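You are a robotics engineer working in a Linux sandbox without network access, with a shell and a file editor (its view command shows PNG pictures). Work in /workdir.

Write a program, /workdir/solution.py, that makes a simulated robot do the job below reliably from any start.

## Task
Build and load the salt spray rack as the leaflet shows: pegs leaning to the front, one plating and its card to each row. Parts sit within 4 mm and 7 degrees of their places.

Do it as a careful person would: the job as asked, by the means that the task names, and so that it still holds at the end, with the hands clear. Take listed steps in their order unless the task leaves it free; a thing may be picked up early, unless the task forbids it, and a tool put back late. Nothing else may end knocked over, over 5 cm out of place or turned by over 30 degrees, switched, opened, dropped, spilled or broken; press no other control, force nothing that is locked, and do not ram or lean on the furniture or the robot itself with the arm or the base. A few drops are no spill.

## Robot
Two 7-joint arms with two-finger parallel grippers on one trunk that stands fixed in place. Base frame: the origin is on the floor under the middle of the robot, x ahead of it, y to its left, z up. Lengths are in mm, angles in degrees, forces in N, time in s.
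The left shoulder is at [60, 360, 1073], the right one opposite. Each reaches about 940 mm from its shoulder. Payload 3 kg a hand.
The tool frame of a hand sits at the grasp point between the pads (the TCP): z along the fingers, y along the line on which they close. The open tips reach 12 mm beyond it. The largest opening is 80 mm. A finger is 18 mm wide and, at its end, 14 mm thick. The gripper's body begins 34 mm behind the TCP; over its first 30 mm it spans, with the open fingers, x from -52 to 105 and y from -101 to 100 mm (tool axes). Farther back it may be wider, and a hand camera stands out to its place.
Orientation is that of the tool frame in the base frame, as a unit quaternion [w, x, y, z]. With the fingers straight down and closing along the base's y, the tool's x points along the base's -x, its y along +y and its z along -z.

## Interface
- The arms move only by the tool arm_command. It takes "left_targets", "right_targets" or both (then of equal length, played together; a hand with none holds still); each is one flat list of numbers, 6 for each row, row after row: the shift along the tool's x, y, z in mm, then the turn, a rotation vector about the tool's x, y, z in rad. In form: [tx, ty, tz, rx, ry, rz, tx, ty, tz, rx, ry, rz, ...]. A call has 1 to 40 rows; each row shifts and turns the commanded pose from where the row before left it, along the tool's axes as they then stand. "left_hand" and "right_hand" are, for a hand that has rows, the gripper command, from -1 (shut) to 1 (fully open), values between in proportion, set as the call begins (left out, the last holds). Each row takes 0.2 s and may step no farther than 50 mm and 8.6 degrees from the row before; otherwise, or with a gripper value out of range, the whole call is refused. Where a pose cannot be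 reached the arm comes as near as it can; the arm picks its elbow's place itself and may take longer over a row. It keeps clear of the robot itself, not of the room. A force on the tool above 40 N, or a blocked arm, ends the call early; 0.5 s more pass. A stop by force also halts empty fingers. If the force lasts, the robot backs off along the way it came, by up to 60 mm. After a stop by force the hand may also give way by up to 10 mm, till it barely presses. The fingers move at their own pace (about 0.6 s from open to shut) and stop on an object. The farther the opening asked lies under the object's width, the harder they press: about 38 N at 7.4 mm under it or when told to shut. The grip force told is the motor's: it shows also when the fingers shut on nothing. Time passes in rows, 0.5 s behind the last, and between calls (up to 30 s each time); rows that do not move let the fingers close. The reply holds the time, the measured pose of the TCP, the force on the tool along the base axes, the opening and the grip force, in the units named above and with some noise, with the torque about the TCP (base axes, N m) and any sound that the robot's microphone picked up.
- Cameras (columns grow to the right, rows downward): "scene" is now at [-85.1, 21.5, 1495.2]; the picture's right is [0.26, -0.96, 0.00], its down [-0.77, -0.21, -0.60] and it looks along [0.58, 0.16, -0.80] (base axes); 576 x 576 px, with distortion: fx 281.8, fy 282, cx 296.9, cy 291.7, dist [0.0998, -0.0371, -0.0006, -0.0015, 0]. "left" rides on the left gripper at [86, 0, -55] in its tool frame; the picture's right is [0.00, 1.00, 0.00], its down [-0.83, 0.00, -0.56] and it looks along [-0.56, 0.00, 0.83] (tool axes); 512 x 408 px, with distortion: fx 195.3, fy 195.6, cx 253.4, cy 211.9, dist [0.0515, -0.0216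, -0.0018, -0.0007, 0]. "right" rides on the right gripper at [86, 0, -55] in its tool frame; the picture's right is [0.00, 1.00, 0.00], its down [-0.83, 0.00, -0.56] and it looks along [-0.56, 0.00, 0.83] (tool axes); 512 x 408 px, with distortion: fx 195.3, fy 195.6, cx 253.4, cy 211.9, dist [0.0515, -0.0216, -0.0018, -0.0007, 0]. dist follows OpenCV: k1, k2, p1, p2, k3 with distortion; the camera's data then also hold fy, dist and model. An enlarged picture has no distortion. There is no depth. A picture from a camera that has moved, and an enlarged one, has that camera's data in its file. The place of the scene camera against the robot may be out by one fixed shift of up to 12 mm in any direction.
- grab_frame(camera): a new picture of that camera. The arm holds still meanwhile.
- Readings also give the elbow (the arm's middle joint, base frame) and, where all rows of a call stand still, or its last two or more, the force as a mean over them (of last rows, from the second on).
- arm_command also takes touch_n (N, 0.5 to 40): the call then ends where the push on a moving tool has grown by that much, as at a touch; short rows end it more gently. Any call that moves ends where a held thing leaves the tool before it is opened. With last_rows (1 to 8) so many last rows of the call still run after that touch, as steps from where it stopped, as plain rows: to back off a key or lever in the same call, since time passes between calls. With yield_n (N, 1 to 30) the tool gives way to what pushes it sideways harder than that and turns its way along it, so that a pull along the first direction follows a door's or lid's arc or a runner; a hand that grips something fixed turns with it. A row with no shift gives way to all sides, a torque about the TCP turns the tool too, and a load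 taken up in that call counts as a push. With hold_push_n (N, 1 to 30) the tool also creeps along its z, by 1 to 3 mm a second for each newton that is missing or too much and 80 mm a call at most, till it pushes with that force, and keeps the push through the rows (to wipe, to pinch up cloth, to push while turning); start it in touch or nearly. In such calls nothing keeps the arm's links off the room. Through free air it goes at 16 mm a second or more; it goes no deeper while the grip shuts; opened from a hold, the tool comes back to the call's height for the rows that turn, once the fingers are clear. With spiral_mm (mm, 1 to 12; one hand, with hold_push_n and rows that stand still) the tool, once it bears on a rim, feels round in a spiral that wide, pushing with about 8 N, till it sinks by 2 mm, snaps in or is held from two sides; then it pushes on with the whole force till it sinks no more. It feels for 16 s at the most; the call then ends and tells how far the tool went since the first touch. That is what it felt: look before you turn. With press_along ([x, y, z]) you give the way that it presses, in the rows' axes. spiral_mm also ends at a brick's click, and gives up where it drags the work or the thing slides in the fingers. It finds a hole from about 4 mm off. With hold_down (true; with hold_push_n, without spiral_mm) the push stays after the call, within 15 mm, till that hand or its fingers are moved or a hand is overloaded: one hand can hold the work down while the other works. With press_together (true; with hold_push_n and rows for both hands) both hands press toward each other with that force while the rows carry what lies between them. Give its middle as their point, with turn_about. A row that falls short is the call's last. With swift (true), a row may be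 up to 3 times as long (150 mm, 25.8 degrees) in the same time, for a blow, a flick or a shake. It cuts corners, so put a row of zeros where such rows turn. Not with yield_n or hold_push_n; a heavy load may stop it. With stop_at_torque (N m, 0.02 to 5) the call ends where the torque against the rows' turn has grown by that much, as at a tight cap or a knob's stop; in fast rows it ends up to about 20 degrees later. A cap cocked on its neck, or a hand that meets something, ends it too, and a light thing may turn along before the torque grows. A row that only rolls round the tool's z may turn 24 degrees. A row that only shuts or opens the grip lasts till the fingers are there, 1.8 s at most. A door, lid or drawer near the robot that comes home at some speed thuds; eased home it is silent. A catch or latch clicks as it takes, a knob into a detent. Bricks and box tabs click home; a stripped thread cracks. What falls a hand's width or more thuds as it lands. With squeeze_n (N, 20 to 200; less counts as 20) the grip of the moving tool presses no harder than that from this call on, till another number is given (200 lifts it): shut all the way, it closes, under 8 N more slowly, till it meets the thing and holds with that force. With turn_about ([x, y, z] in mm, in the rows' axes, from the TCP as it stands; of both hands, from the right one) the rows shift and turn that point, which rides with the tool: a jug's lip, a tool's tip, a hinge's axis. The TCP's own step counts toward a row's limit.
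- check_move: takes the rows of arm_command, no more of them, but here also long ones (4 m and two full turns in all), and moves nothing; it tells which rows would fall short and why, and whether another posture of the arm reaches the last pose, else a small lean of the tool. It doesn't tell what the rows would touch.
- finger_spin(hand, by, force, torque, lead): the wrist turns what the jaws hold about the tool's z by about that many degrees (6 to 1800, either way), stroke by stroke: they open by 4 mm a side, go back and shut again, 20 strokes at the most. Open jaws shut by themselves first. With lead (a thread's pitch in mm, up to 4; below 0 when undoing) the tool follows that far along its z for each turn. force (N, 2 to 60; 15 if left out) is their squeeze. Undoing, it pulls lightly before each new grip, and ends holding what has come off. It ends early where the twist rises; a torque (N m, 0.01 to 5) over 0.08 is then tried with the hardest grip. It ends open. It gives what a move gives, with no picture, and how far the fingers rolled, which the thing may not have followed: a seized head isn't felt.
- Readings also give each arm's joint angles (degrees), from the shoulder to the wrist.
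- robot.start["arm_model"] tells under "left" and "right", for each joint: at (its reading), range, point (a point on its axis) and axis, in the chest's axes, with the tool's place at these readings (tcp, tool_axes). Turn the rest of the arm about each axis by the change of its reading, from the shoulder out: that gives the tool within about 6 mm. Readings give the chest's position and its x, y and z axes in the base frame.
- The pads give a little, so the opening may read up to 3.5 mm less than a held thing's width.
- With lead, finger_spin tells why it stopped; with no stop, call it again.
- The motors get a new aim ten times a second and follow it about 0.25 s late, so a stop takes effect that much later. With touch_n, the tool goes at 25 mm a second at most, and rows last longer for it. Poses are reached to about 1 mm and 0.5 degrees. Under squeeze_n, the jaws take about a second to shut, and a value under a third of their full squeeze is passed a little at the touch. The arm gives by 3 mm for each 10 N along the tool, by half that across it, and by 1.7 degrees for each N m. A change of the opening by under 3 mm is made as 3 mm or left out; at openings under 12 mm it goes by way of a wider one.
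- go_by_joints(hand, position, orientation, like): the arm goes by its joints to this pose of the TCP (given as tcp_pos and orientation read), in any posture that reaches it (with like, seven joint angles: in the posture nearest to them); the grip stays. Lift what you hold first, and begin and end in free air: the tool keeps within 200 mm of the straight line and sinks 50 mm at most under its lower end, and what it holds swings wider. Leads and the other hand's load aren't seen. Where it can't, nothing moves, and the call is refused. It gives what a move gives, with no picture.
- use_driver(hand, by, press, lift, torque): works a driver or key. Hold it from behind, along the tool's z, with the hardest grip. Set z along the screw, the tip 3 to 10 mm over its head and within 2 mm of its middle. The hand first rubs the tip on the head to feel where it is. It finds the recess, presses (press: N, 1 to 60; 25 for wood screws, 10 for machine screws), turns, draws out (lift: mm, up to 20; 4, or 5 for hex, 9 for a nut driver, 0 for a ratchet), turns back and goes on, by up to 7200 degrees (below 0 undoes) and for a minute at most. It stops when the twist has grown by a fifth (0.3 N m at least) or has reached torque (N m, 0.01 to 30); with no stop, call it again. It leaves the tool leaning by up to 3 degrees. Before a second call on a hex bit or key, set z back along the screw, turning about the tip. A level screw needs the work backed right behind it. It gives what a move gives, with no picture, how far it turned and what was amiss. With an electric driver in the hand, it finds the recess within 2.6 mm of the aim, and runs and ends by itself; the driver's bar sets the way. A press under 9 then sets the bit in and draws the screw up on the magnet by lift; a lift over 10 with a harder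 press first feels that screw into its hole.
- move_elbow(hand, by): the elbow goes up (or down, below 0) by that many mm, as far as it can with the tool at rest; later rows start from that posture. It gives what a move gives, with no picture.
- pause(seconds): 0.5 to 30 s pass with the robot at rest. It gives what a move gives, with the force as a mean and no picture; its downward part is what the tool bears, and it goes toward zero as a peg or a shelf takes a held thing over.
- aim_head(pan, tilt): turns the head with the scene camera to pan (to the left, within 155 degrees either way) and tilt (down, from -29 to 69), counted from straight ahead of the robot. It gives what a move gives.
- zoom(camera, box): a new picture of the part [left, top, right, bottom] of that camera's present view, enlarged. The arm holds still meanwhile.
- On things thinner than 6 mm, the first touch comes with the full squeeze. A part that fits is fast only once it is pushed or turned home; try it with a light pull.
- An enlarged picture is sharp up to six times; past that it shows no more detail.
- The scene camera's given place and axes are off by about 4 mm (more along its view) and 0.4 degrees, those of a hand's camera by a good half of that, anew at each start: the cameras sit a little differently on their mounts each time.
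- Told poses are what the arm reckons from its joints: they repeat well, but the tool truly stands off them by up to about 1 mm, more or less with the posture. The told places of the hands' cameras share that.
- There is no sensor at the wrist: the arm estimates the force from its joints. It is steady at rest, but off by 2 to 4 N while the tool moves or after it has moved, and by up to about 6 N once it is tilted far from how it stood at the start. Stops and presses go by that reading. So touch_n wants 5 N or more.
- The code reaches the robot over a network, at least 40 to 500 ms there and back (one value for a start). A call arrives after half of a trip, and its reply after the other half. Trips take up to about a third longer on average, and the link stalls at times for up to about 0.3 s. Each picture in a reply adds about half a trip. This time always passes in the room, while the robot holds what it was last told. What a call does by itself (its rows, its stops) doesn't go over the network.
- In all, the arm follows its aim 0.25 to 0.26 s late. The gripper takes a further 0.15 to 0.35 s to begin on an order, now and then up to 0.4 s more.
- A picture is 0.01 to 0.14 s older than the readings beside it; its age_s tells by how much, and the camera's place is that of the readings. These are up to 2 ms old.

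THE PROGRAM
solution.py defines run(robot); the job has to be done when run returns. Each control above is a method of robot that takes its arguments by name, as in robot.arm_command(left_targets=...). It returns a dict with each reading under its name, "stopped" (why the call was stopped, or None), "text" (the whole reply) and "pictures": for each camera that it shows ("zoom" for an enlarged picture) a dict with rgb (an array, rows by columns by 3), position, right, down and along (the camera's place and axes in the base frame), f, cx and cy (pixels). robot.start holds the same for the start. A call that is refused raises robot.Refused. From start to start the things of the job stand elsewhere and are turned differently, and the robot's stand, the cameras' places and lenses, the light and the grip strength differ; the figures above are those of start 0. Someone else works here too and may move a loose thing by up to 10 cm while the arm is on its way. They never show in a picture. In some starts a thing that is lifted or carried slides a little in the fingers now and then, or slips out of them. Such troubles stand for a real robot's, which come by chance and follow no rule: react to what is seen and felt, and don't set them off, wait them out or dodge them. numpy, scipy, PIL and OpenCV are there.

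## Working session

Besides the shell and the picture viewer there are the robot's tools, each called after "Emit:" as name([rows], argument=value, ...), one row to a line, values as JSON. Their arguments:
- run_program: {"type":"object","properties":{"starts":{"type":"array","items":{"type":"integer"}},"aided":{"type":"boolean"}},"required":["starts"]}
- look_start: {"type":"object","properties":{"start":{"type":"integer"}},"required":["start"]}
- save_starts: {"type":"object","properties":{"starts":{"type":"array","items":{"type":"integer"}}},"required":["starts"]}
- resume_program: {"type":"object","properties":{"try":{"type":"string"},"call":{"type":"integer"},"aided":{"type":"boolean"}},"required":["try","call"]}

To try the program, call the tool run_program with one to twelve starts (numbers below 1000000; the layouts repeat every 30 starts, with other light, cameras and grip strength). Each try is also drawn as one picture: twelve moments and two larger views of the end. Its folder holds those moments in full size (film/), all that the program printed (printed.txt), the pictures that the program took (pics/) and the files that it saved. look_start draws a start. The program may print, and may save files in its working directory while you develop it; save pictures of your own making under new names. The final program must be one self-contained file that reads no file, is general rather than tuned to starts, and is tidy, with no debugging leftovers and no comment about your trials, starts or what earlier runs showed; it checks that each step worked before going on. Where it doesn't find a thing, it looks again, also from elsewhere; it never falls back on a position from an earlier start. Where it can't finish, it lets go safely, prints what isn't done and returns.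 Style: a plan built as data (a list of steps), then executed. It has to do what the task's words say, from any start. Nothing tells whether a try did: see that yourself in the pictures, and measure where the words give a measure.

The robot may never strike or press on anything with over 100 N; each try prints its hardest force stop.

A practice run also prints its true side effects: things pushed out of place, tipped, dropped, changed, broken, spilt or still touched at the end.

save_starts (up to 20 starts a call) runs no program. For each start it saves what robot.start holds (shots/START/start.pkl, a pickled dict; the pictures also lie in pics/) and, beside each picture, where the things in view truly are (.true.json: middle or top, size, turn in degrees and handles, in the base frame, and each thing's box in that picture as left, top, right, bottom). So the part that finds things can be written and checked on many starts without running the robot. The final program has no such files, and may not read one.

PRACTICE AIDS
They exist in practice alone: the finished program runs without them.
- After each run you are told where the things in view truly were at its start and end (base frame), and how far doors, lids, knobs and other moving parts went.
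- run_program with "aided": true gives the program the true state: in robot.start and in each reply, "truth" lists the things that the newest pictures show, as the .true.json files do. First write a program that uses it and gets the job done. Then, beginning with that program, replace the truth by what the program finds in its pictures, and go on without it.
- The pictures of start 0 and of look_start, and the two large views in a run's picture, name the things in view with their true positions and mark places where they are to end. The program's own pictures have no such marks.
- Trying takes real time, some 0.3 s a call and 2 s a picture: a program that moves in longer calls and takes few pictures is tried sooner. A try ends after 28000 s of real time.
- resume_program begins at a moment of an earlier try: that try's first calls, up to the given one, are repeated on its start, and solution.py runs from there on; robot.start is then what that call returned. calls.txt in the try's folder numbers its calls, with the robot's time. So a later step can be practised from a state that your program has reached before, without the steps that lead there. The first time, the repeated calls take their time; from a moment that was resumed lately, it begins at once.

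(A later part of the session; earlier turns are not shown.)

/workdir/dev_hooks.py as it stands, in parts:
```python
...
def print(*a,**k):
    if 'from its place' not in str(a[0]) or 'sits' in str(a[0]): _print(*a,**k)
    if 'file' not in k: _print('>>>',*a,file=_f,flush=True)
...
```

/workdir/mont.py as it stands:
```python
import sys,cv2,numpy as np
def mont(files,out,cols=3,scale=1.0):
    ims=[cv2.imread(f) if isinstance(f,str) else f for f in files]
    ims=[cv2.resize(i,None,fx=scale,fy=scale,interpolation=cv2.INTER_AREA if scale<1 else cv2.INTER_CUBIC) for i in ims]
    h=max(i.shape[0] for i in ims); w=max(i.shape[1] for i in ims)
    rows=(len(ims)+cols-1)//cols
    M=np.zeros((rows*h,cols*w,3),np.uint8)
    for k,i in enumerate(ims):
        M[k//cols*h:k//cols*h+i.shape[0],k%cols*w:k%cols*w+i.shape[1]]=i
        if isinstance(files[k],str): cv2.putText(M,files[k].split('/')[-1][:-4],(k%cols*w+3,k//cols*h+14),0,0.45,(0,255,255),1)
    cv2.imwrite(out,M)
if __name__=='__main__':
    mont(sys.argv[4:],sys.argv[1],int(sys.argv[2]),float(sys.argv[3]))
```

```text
truly, at the end (base frame, mm): grey rack base middle [589.0, 134.0, 761.0], turned -88.0 degrees; stepped rack end middle [585.0, 239.0, 800.0], turned -88.0 degrees; stepped rack end middle [593.0, 29.0, 800.0], turned -88.0 degrees; peg bar middle [539.0, 131.0, 806.0], turned -88.0 degrees; silver test nut middle [534.0, 168.0, 819.0], turned -88.0 degrees; silver test nut middle [535.0, 130.0, 819.0], turned -88.0 degrees; silver test nut middle [536.0, 92.0, 819.0], turned -87.0 degrees; silver test nut middle [532.0, 206.0, 819.0], turned -88.0 degrees; blue lot card middle [542.0, 53.0, 829.0], turned -88.0 degrees; peg bar middle [639.0, 136.0, 846.0], turned -88.0 degrees; gold test nut middle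 [584.0, 133.0, 838.0], turned -88.0 degrees; gold test nut middle [586.0, 95.0, 839.0], turned -88.0 degrees; gold test nut middle [583.0, 171.0, 838.0], turned -88.0 degrees; gold test nut middle [582.0, 210.0, 838.0], turned -88.0 degrees; red lot card middle [592.0, 56.0, 849.0], turned -88.0 degrees; peg bar middle [589.0, 134.0, 826.0], turned -88.0 degrees
right end: 0.4 mm and 0.2 degrees from its place
left end: 0.8 mm and 0.3 degrees from its place
front bar: 0.4 mm and 0.2 degrees from its place
middle bar: 0.6 mm and 0.1 degrees from its place
back bar: 0.6 mm and 0.1 degrees from its place
black nut 1: the rack is not where it was seen
black nut 1: the rack is not in sight
black nut 1: the rack is not where it was seen
black nut 1: 1.3 mm and 0.2 degrees from its place
black nut 2: the rack is not where it was seen
black nut 2: 1.7 mm and 0.5 degrees from its place
black nut 3: 1.7 mm and 0.3 degrees from its place
black nut 4: 1.4 mm and 1.2 degrees from its place
gold nut 1: 1.5 mm and 1.0 degrees from its place
gold nut 2: 1.4 mm and 0.9 degrees from its place
gold nut 3: 1.7 mm and 0.9 degrees from its place
gold nut 4: 1.7 mm and 0.9 degrees from its place
silver nut 1: 0.5 mm and 0.3 degrees from its place
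silver nut 2: 0.3 mm and 0.4 degrees from its place
silver nut 3: 0.8 mm and 0.6 degrees from its place
silver nut 4: 1.5 mm and 1.3 degrees from its place
green card: 0.6 mm and 0.2 degrees from its place
red card: 1.0 mm and 0.5 degrees from its place
blue card: 0.4 mm and 0.4 degrees from its place
black nut 1: 1.0 mm and 0.4 degrees from its place
black nut 2: 0.9 mm and 0.6 degrees from its place
black nut 3: 1.2 mm and 1.0 degrees from its place
black nut 4: 1.2 mm and 1.4 degrees from its place
green card: 0.6 mm and 0.4 degrees from its place
silver nut 1: 0.7 mm and 0.6 degrees from its place
silver nut 2: 0.9 mm and 1.4 degrees from its place
silver nut 3: 0.8 mm and 0.3 degrees from its place
silver nut 4: 0.6 mm and 1.7 degrees from its place
blue card: 0.5 mm and 0.4 degrees from its place
gold nut 1: 0.9 mm and 0.3 degrees from its place
gold nut 2: 1.1 mm and 1.0 degrees from its place
gold nut 3: 0.6 mm and 0.6 degrees from its place
gold nut 4: 1.0 mm and 0.3 degrees from its place
red card: 1.6 mm and 2.1 degrees from its place
The rack is built and loaded.

start 161: the program ran to its end; ended at 760 s after 450 calls; force stops 0; side effects: none; picture: runs/054_start161/film.png
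truly, at the start (base frame, mm): grey rack base middle [600.0, 169.0, 761.0], turned -86.0 degrees; stepped rack end middle [446.0, 294.0, 790.0], turned 8.0 degrees; stepped rack end middle [447.0, 96.0, 790.0], turned 7.0 degrees; peg bar middle [549.0, 416.0, 768.0], turned -1.0 degrees; silver test nut middle [532.0, -52.0, 768.0], turned -89.0 degrees; silver test nut middle [482.0, -54.0, 768.0], turned -89.0 degrees; silver test nut middle [484.0, -150.0, 768.0], turned -89.0 degrees; silver test nut middle [582.0, -51.0, 768.0], turned -89.0 degrees; blue lot card middle [794.0, -178.0, 775.0], turned -59.0 degrees; peg bar middle [557.0, 483.0, 768.0], turned 2.0 degrees; gold test nut middle [584.0, -147.0, 768.0], turned -89.0 degrees; gold test nut middle [534.0, -148.0, 768.0], turned -89.0 degrees; gold test nut middle [633.0, -98.0, 768.0], turned -89.0 degrees; gold test nut middle [583.0, -99.0, 768.0], turned -89.0 degrees; red lot card middle [744.0, -92.0, 775.0], turned -59.0 degrees; peg bar middle [529.0, 560.0, 768.0], turned -175.0 degrees
truly, at the end (base frame, mm): grey rack base middle [600.0, 169.0, 761.0], turned -86.0 degrees; stepped rack end middle [607.0, 65.0, 800.0], turned -87.0 degrees; stepped rack end middle [593.0, 275.0, 800.0], turned -86.0 degrees; peg bar middle [550.0, 167.0, 806.0], turned -86.0 degrees; silver test nut middle [541.0, 243.0, 818.0], turned -86.0 degrees; silver test nut middle [544.0, 206.0, 819.0], turned -87.0 degrees; silver test nut middle [548.0, 130.0, 818.0], turned -87.0 degrees; silver test nut middle [546.0, 168.0, 819.0], turned -86.0 degrees; blue lot card middle [555.0, 90.0, 829.0], turned -86.0 degrees; peg bar middle [600.0, 171.0, 826.0], turned -86.0 degrees; gold test nut middle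 [598.0, 133.0, 839.0], turned -86.0 degrees; gold test nut middle [593.0, 209.0, 839.0], turned -87.0 degrees; gold test nut middle [596.0, 171.0, 839.0], turned -86.0 degrees; gold test nut middle [591.0, 247.0, 838.0], turned -87.0 degrees; red lot card middle [604.0, 93.0, 849.0], turned -86.0 degrees; peg bar middle [650.0, 174.0, 846.0], turned -86.0 degrees
right end: 0.7 mm and 0.3 degrees from its place
left end: 0.3 mm and 0.2 degrees from its place
front bar: 1.0 mm and 0.2 degrees from its place
middle bar: 0.8 mm and 0.2 degrees from its place
back bar: 0.5 mm and 0.1 degrees from its place
black nut 1: 1.0 mm and 0.1 degrees from its place
black nut 2: 1.2 mm and 0.3 degrees from its place
black nut 3: 1.2 mm and 0.3 degrees from its place
black nut 4: 1.0 mm and 0.4 degrees from its place
gold nut 1: 1.5 mm and 0.5 degrees from its place
gold nut 2: 0.9 mm and 0.5 degrees from its place
gold nut 3: 1.1 mm and 0.6 degrees from its place
gold nut 4: 0.8 mm and 0.6 degrees from its place
silver nut 1: 1.1 mm and 0.2 degrees from its place
silver nut 2: 1.0 mm and 0.4 degrees from its place
silver nut 3: 0.8 mm and 0.4 degrees from its place
silver nut 4: 0.6 mm and 0.5 degrees from its place
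green card: 2.8 mm and 1.0 degrees from its place
red card: 1.9 mm and 1.2 degrees from its place
blue card: 1.3 mm and 0.2 degrees from its place
black nut 1: 0.6 mm and 0.9 degrees from its place
black nut 2: 0.5 mm and 0.4 degrees from its place
black nut 3: 0.9 mm and 1.1 degrees from its place
black nut 4: 0.8 mm and 0.6 degrees from its place
green card: 0.8 mm and 0.8 degrees from its place
silver nut 1: 0.8 mm and 0.4 degrees from its place
silver nut 2: 0.5 mm and 0.5 degrees from its place
silver nut 3: 0.9 mm and 0.9 degrees from its place
silver nut 4: 0.8 mm and 0.6 degrees from its place
blue card: 1.3 mm and 0.4 degrees from its place
gold nut 1: 0.5 mm and 0.4 degrees from its place
gold nut 2: 0.2 mm and 0.7 degrees from its place
gold nut 3: 0.6 mm and 0.6 degrees from its place
gold nut 4: 0.8 mm and 0.8 degrees from its place
red card: 1.1 mm and 0.3 degrees from its place
The rack is built and loaded.

start 162: the program ran to its end; ended at 616 s after 472 calls; force stops 0; side effects: none; picture: runs/054_start162/film.png
truly, at the start (base frame, mm): grey rack base middle [496.0, 272.0, 761.0], turned -95.0 degrees; stepped rack end middle [350.0, 392.0, 790.0], turned -3.0 degrees; stepped rack end middle [347.0, 210.0, 790.0], turned 2.0 degrees; peg bar middle [483.0, 515.0, 768.0], turned 0.0 degrees; silver test nut middle [423.0, 55.0, 768.0], turned -95.0 degrees; silver test nut middle [373.0, 59.0, 768.0], turned -95.0 degrees; silver test nut middle [365.0, -37.0, 768.0], turned -95.0 degrees; silver test nut middle [472.0, 50.0, 768.0], turned -95.0 degrees; blue lot card middle [633.0, -94.0, 775.0], turned -91.0 degrees; peg bar middle [438.0, 577.0, 768.0], turned -2.0 degrees; gold test nut middle [464.0, -45.0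, 768.0], turned -95.0 degrees; gold test nut middle [414.0, -41.0, 768.0], turned -95.0 degrees; gold test nut middle [518.0, -2.0, 768.0], turned -95.0 degrees; gold test nut middle [468.0, 2.0, 768.0], turned -95.0 degrees; red lot card middle [634.0, 6.0, 775.0], turned -91.0 degrees; peg bar middle [472.0, 649.0, 768.0], turned -13.0 degrees
truly, at the end (base frame, mm): grey rack base middle [496.0, 272.0, 761.0], turned -95.0 degrees; stepped rack end middle [507.0, 377.0, 800.0], turned -96.0 degrees; stepped rack end middle [487.0, 168.0, 800.0], turned -95.0 degrees; peg bar middle [447.0, 278.0, 806.0], turned -96.0 degrees; silver test nut middle [450.0, 354.0, 818.0], turned -95.0 degrees; silver test nut middle [446.0, 317.0, 818.0], turned -155.0 degrees; silver test nut middle [439.0, 241.0, 819.0], turned -95.0 degrees; silver test nut middle [443.0, 279.0, 819.0], turned -96.0 degrees; blue lot card middle [440.0, 201.0, 829.0], turned -95.0 degrees; peg bar middle [547.0, 268.0, 846.0], turned -96.0 degrees; gold test nut middle [489.0, 236.0, 839.0], turned -96.0 degrees; gold test nut middle [492.0, 274.0, 838.0], turned -96.0 degrees; gold test nut middle [496.0, 312.0, 838.0], turned -95.0 degrees; gold test nut middle [500.0, 350.0, 838.0], turned -96.0 degrees; red lot card middle [489.0, 197.0, 849.0], turned -96.0 degrees; peg bar middle [497.0, 273.0, 826.0], turned -96.0 degrees
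right end: 0.3 mm and 0.0 degrees from its place
left end: 0.7 mm and 0.2 degrees from its place
front bar: 1.3 mm and 0.2 degrees from its place
middle bar: 1.0 mm and 0.2 degrees from its place
back bar: 0.9 mm and 0.1 degrees from its place
black nut 1: 1.6 mm and 0.3 degrees from its place
black nut 2: 1.5 mm and 0.3 degrees from its place
black nut 3: 1.6 mm and 0.6 degrees from its place
black nut 4: 1.2 mm and 0.2 degrees from its place
gold nut 1: 1.3 mm and 0.6 degrees from its place
gold nut 2: 1.2 mm and 0.5 degrees from its place
gold nut 3: 1.2 mm and 0.7 degrees from its place
gold nut 4: 1.0 mm and 0.9 degrees from its place
silver nut 1: 0.3 mm and 1.0 degrees from its place
silver nut 2: 0.4 mm and 0.6 degrees from its place
silver nut 3: 1.0 mm and 0.7 degrees from its place
silver nut 4: the part does not show where it was seen
silver nut 4: 0.5 mm and 1.0 degrees from its place
green card: 1.7 mm and 0.5 degrees from its place
red card: 0.9 mm and 0.5 degrees from its place
blue card: 0.4 mm and 0.6 degrees from its place
black nut 1: 0.6 mm and 0.1 degrees from its place
black nut 2: 0.7 mm and 0.4 degrees from its place
black nut 3: 0.8 mm and 0.4 degrees from its place
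black nut 4: 1.6 mm and 2.7 degrees from its place
green card: 1.2 mm and 0.7 degrees from its place
silver nut 1: 0.5 mm and 0.9 degrees from its place
silver nut 2: 0.4 mm and 1.1 degrees from its place
silver nut 3: 0.5 mm and 0.4 degrees from its place
silver nut 4: 0.5 mm and 0.9 degrees from its place
blue card: 0.4 mm and 0.6 degrees from its place
gold nut 1: 0.2 mm and 0.7 degrees from its place
gold nut 2: 0.5 mm and 0.4 degrees from its place
gold nut 3: 0.7 mm and 0.6 degrees from its place
gold nut 4: 0.8 mm and 0.8 degrees from its place
red card: 0.2 mm and 0.7 degrees from its place
The rack is built and loaded.

start 163: the program ran to its end; ended at 604 s after 469 calls; force stops 0; side effects: none; picture: runs/054_start163/film.png
truly, at the start (base frame, mm): grey rack base middle [539.0, 263.0, 761.0], turned -96.0 degrees; stepped rack end middle [404.0, 339.0, 790.0], turned 0.0 degrees; stepped rack end middle [382.0, 151.0, 790.0], turned 3.0 degrees; peg bar middle [507.0, 455.0, 768.0], turned -2.0 degrees; silver test nut middle [490.0, 2.0, 768.0], turned -94.0 degrees; silver test nut middle [440.0, 5.0, 768.0], turned -94.0 degrees; silver test nut middle [434.0, -91.0, 768.0], turned -94.0 degrees; silver test nut middle [540.0, -2.0, 768.0], turned -94.0 degrees; blue lot card middle [674.0, -125.0, 775.0], turned -91.0 degrees; peg bar middle [512.0, 520.0, 768.0], turned 2.0 degrees; gold test nut middle [533.0, -98.0, 768.0], turned -94.0 degrees; gold test nut middle [484.0, -94.0, 768.0], turned -94.0 degrees; gold test nut middle [587.0, -53.0, 768.0], turned -94.0 degrees; gold test nut middle [537.0, -50.0, 768.0], turned -94.0 degrees; red lot card middle [676.0, -25.0, 775.0], turned -91.0 degrees; peg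 bar middle [565.0, 592.0, 768.0], turned -9.0 degrees
truly, at the end (base frame, mm): grey rack base middle [539.0, 263.0, 761.0], turned -96.0 degrees; stepped rack end middle [550.0, 367.0, 800.0], turned -96.0 degrees; stepped rack end middle [528.0, 158.0, 800.0], turned -96.0 degrees; peg bar middle [589.0, 258.0, 846.0], turned -96.0 degrees; silver test nut middle [489.0, 308.0, 818.0], turned -96.0 degrees; silver test nut middle [486.0, 270.0, 819.0], turned -96.0 degrees; silver test nut middle [482.0, 232.0, 819.0], turned -96.0 degrees; silver test nut middle [494.0, 345.0, 818.0], turned -96.0 degrees; blue lot card middle [481.0, 192.0, 829.0], turned -96.0 degrees; peg bar middle [490.0, 269.0, 806.0], turned -96.0 degrees; gold test nut middle [531.0, 227.0, 839.0], turned -96.0 degrees; gold test nut middle [535.0, 265.0, 839.0], turned -96.0 degrees; gold test nut middle [539.0, 303.0, 839.0], turned -96.0 degrees; gold test nut middle [543.0, 340.0, 839.0], turned -96.0 degrees; red lot card middle [530.0, 186.0, 849.0], turned -96.0 degrees; peg bar middle [539.0, 264.0, 826.0], turned -96.0 degrees
right end: 0.4 mm and 0.3 degrees from its place
left end: 0.2 mm and 0.2 degrees from its place
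front bar: 0.9 mm and 0.2 degrees from its place
middle bar: 1.1 mm and 0.2 degrees from its place
back bar: 0.5 mm and 0.2 degrees from its place
black nut 1: 1.0 mm and 0.5 degrees from its place
black nut 2: 1.1 mm and 0.6 degrees from its place
black nut 3: 0.9 mm and 0.7 degrees from its place
black nut 4: 1.0 mm and 0.6 degrees from its place
gold nut 1: 0.6 mm and 0.4 degrees from its place
gold nut 2: 0.7 mm and 0.4 degrees from its place
gold nut 3: 0.5 mm and 0.4 degrees from its place
gold nut 4: 0.8 mm and 0.3 degrees from its place
silver nut 1: 0.8 mm and 0.5 degrees from its place
silver nut 2: 0.4 mm and 0.5 degrees from its place
silver nut 3: 0.4 mm and 0.6 degrees from its place
silver nut 4: the part does not show where it was seen
silver nut 4: 0.5 mm and 0.3 degrees from its place
green card: 0.9 mm and 0.5 degrees from its place
red card: 1.6 mm and 0.4 degrees from its place
blue card: 1.2 mm and 0.6 degrees from its place
black nut 1: 0.4 mm and 0.3 degrees from its place
black nut 2: 0.4 mm and 0.6 degrees from its place
black nut 3: 0.4 mm and 0.3 degrees from its place
black nut 4: 1.2 mm and 3.0 degrees from its place
green card: 0.5 mm and 0.4 degrees from its place
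silver nut 1: 0.6 mm and 0.6 degrees from its place
silver nut 2: 0.5 mm and 0.4 degrees from its place
silver nut 3: 0.4 mm and 0.5 degrees from its place
silver nut 4: 0.7 mm and 0.6 degrees from its place
blue card: 0.8 mm and 0.4 degrees from its place
gold nut 1: 0.2 mm and 0.4 degrees from its place
gold nut 2: 0.3 mm and 0.6 degrees from its place
gold nut 3: 0.7 mm and 0.4 degrees from its place
gold nut 4: 0.7 mm and 0.8 degrees from its place
red card: 0.6 mm and 0.7 degrees from its place
The rack is built and loaded.
```

```bash
cd /workdir && cat endm.py && python3 endm.py 054 && ls runs/054_start152 | head; ls runs/054_start152/film | head -20
```

```text
import sys,glob,cv2,numpy as np
from mont import mont
run=sys.argv[1]; ims=[]
for d in sorted(glob.glob(f'runs/{run}_start*')):
    fs=sorted(glob.glob(d+'/pics/*zoom*.png'))
    row=[cv2.resize(cv2.imread(fs[k]),(256,204),interpolation=cv2.INTER_AREA) for k in (-14,-11)]
    im=np.hstack(row); cv2.putText(im,d.split('start')[1],(3,14),0,0.5,(0,255,255),1); ims.append(im)
mont(ims,'endm.png',3,1.0)
calls.txt
film
film.png
pics
printed.txt
solution.py
00_0s.png
01_66s.png
02_129s.png
03_189s.png
04_298s.png
05_465s.png
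06_723s.png
07_942s.png
08_1172s.png
09_1368s.png
10_1694s.png
11_2038s.png
```

View /workdir/endm.png

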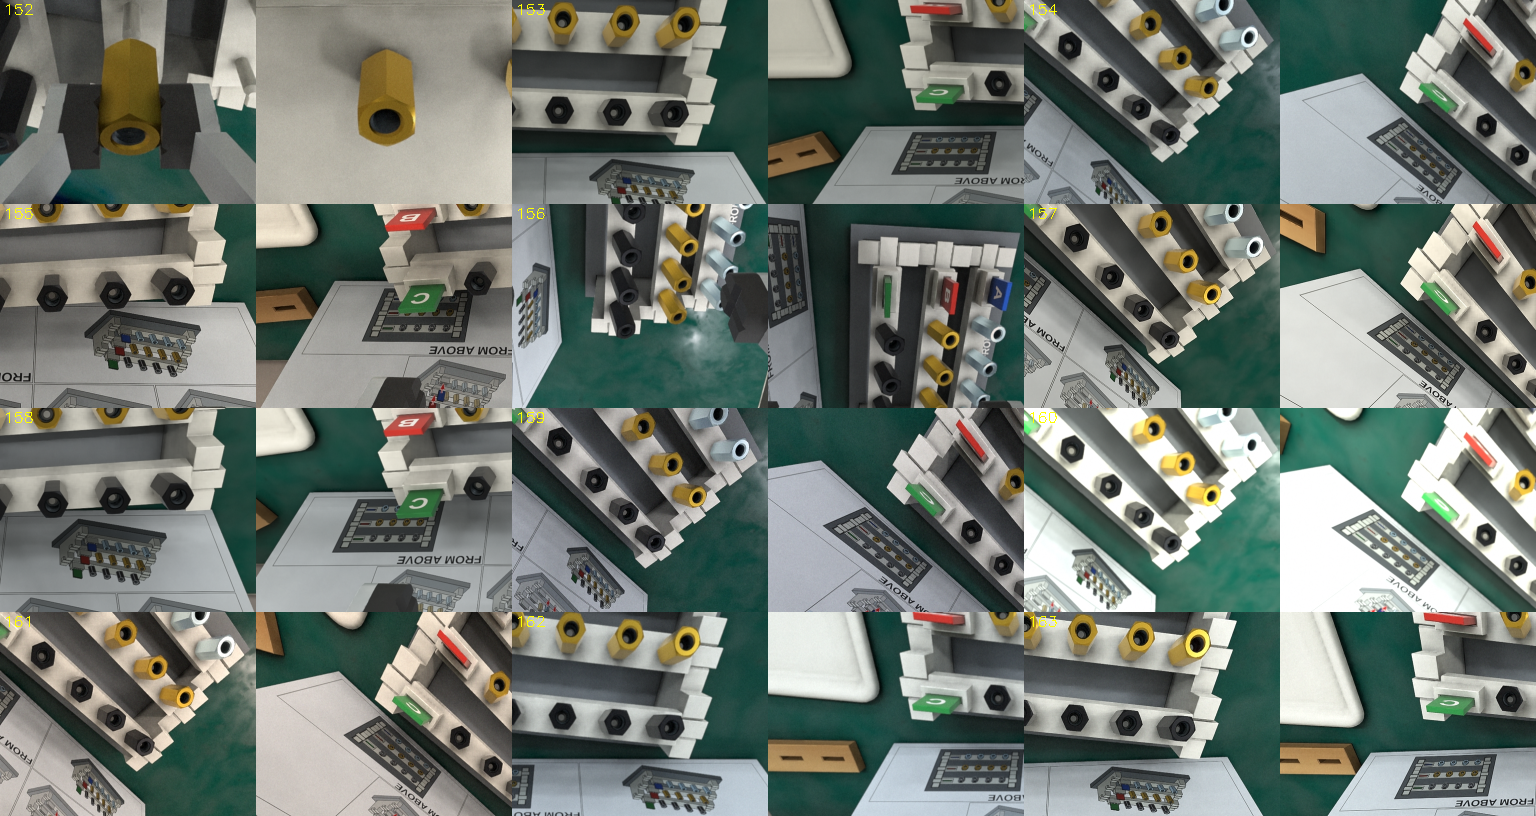

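```bash
cd /workdir && ls runs/054_start152/pics | wc -l; ls runs/054_start152/pics | sort -n | tail -4; python3 - <<'EOF'
import glob,cv2,numpy as np,os
fs=sorted(glob.glob('runs/054_start152/pics/*zoom*.png'),key=lambda f:int(os.path.basename(f).split('_')[0]))
ims=[cv2.imread(fs[k]) for k in (-14,-11,-2)]
cv2.imwrite('m.png',np.hstack([cv2.resize(i,(512,408)) for i in ims]))
print([fs[k] for k in (-14,-11,-2)])
EOF
```

```text
624
1239_zoom.json
1239_zoom.png
1240_zoom.json
1240_zoom.png
['runs/054_start152/pics/1221_zoom.png', 'runs/054_start152/pics/1224_zoom.png', 'runs/054_start152/pics/1239_zoom.png']
```

View /workdir/m.png

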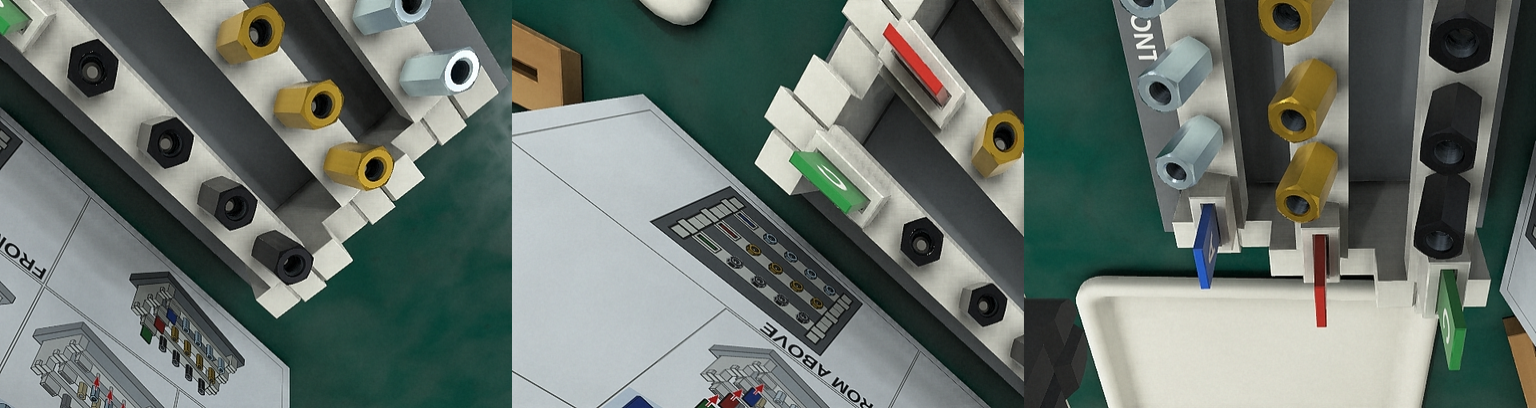

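View /workdir/runs/054_start152/film.png

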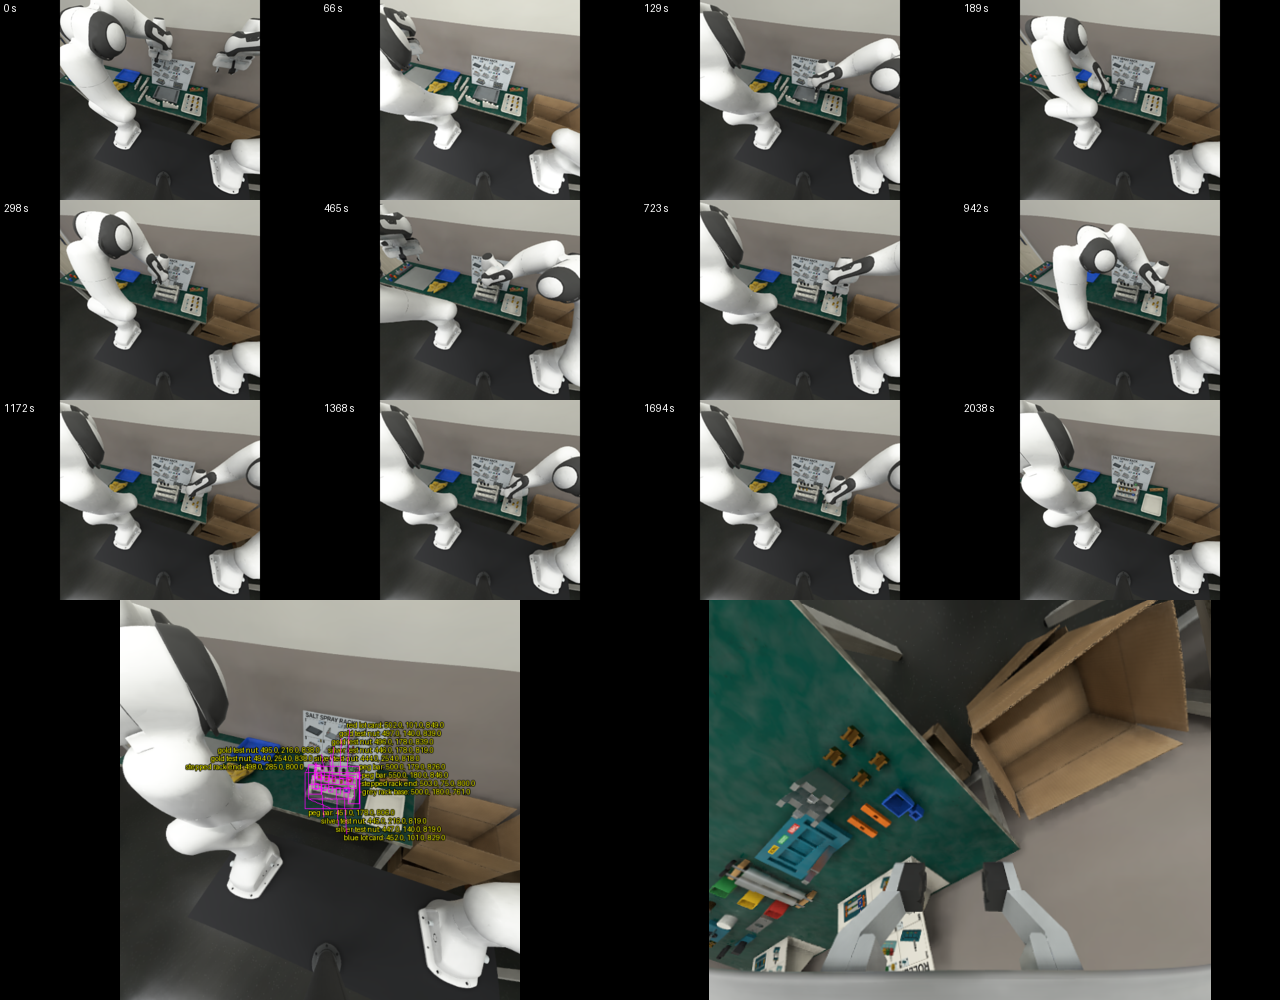

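```bash
cd /workdir && cat > meas054.py <<'EOF'
import numpy as np
D={
152:((500,180,-89),"498 285 800 503 75 800 451 178 806 444 254 818 445 216 819 447 140 819 446 178 819 452 101 829 500 179 826 496 178 839 497 140 839 494 254 838 495 216 838 502 101 849 550 180 846"),
153:((548,104,-92),"552 210 800 544 0 800 548 106 826 497 183 818 495 145 819 494 108 818 492 69 819 495 30 829 498 107 806 543 69 839 544 106 839 546 145 839 547 182 838 545 28 849 598 103 846"),
154:((539,204,-85),"531 309 800 548 99 800 539 205 826 482 239 819 485 201 819 488 163 819 479 276 818 495 124 829 489 201 806 535 205 838 538 167 839 532 243 838 529 281 838 545 128 849 589 209 846"),
155:((442,209,-86),"435 313 800 450 104 800 492 213 846 385 243 818 388 205 818 391 168 819 383 281 818 398 128 829 392 205 806 438 210 839 441 172 839 433 285 838 435 247 838 448 132 849 443 209 826"),
156:((484,117,-93),"489 222 800 479 11 800 484 118 826 432 159 818 434 197 818 428 83 818 430 121 819 431 43 829 435 120 806 479 81 839 480 118 839 482 156 839 484 194 838 481 40 849 535 114 846"),
157:((457,261,-91),"460 366 800 454 156 800 407 262 806 403 262 818 404 300 818 401 224 818 405 338 818 404 185 829 457 261 826 453 262 838 451 224 838 455 338 838 454 300 838 454 184 849 507 260 846"),
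158:((442,232,-86),"434 337 800 450 127 800 492 236 846 385 267 818 388 229 819 391 191 819 382 304 818 398 152 829 442 233 826 441 195 839 438 232 838 432 309 839 435 271 838 448 156 849 393 229 806"),
159:((443,269,-90),"443 374 800 442 165 800 493 269 846 388 345 818 388 307 818 388 270 818 388 231 818 392 192 829 392 269 806 438 231 838 438 268 838 438 307 838 439 345 838 442 191 849 443 269 826"),
160:((589,134,-88),"585 239 800 593 29 800 539 131 806 534 168 819 535 130 819 536 92 819 532 206 819 542 53 829 639 136 846 584 133 838 586 95 839 583 171 838 582 210 838 592 56 849 589 134 826"),
161:((600,169,-86),"607 65 800 593 275 800 550 167 806 541 243 818 544 206 819 548 130 818 546 168 819 555 90 829 600 171 826 598 133 839 593 209 839 596 171 839 591 247 838 604 93 849 650 174 846"),
162:((496,272,-95),"507 377 800 487 168 800 447 278 806 450 354 818 446 317 818 439 241 819 443 279 819 440 201 829 547 268 846 489 236 839 492 274 838 496 312 838 500 350 838 489 197 849 497 273 826"),
163:((539,263,-96),"550 367 800 528 158 800 589 258 846 489 308 818 486 270 819 482 232 819 494 345 818 481 192 829 490 269 806 531 227 839 535 265 839 539 303 839 543 340 839 530 186 849 539 264 826")}
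S=[(105,0,800),(-105,0,800),(0,-50,806),(0,0,826),(0,50,846),(77,-50,829),(77,0,849)]+[(x,y-3.9,z) for x in(-76,-38,0,38) for y,z in((-50,818.5),(0,838.5))]
S=np.array(S,float)
for k,((x,y,a),t) in D.items():
    P=np.array(t.split(),float).reshape(-1,3); c,s=np.cos(np.radians(a)),np.sin(np.radians(a))
    W=np.c_[x+c*S[:,0]-s*S[:,1],y+s*S[:,0]+c*S[:,1],S[:,2]]
    d=np.linalg.norm(P[:,None]-W,axis=2); print(k,'seats filled',len(set(d.argmin(1))),'worst %.1f mm'%d.min(1).max())
EOF
python3 meas054.py; head -5 runs/054_start152/calls.txt | cut -c1-200; ls runs/054_start152/pics | sort -n | awk 'NR%60==1'
```

```text
152 seats filled 15 worst 2.1 mm
153 seats filled 15 worst 3.0 mm
154 seats filled 15 worst 1.9 mm
155 seats filled 15 worst 1.4 mm
156 seats filled 15 worst 2.0 mm
157 seats filled 15 worst 1.8 mm
158 seats filled 15 worst 1.7 mm
159 seats filled 15 worst 1.6 mm
160 seats filled 15 worst 2.3 mm
161 seats filled 15 worst 2.9 mm
162 seats filled 15 worst 2.5 mm
163 seats filled 15 worst 1.9 mm
1 4.5 s arm_command
2 9.3 s arm_command
3 9.7 s zoom
4 11.9 s zoom
5 14.8 s arm_command
000_left.json
108_zoom.json
203_zoom.json
324_zoom.json
493_zoom.json
660_zoom.json
812_zoom.json
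938_zoom.json
1056_zoom.json
1141_zoom.json
1223_zoom.json
```

```bash
cd /workdir && python3 - <<'EOF'
import glob,cv2,numpy as np,os
from mont import mont
fs=sorted(glob.glob('runs/054_start152/pics/*zoom*.png'),key=lambda f:int(os.path.basename(f).split('_')[0]))
fs=[f for f in fs if 300<int(os.path.basename(f).split('_')[0])<900]
print(len(fs))
ims=[]
for f in fs[:96]:
    im=cv2.resize(cv2.imread(f),(160,128),interpolation=cv2.INTER_AREA); im=np.clip(im*1.3,0,255).astype(np.uint8)
    cv2.putText(im,os.path.basename(f).split('_')[0],(3,12),0,0.45,(0,255,255),1); ims.append(im)
mont(ims,'m.png',12,1.0)
EOF
```

```text
115
```

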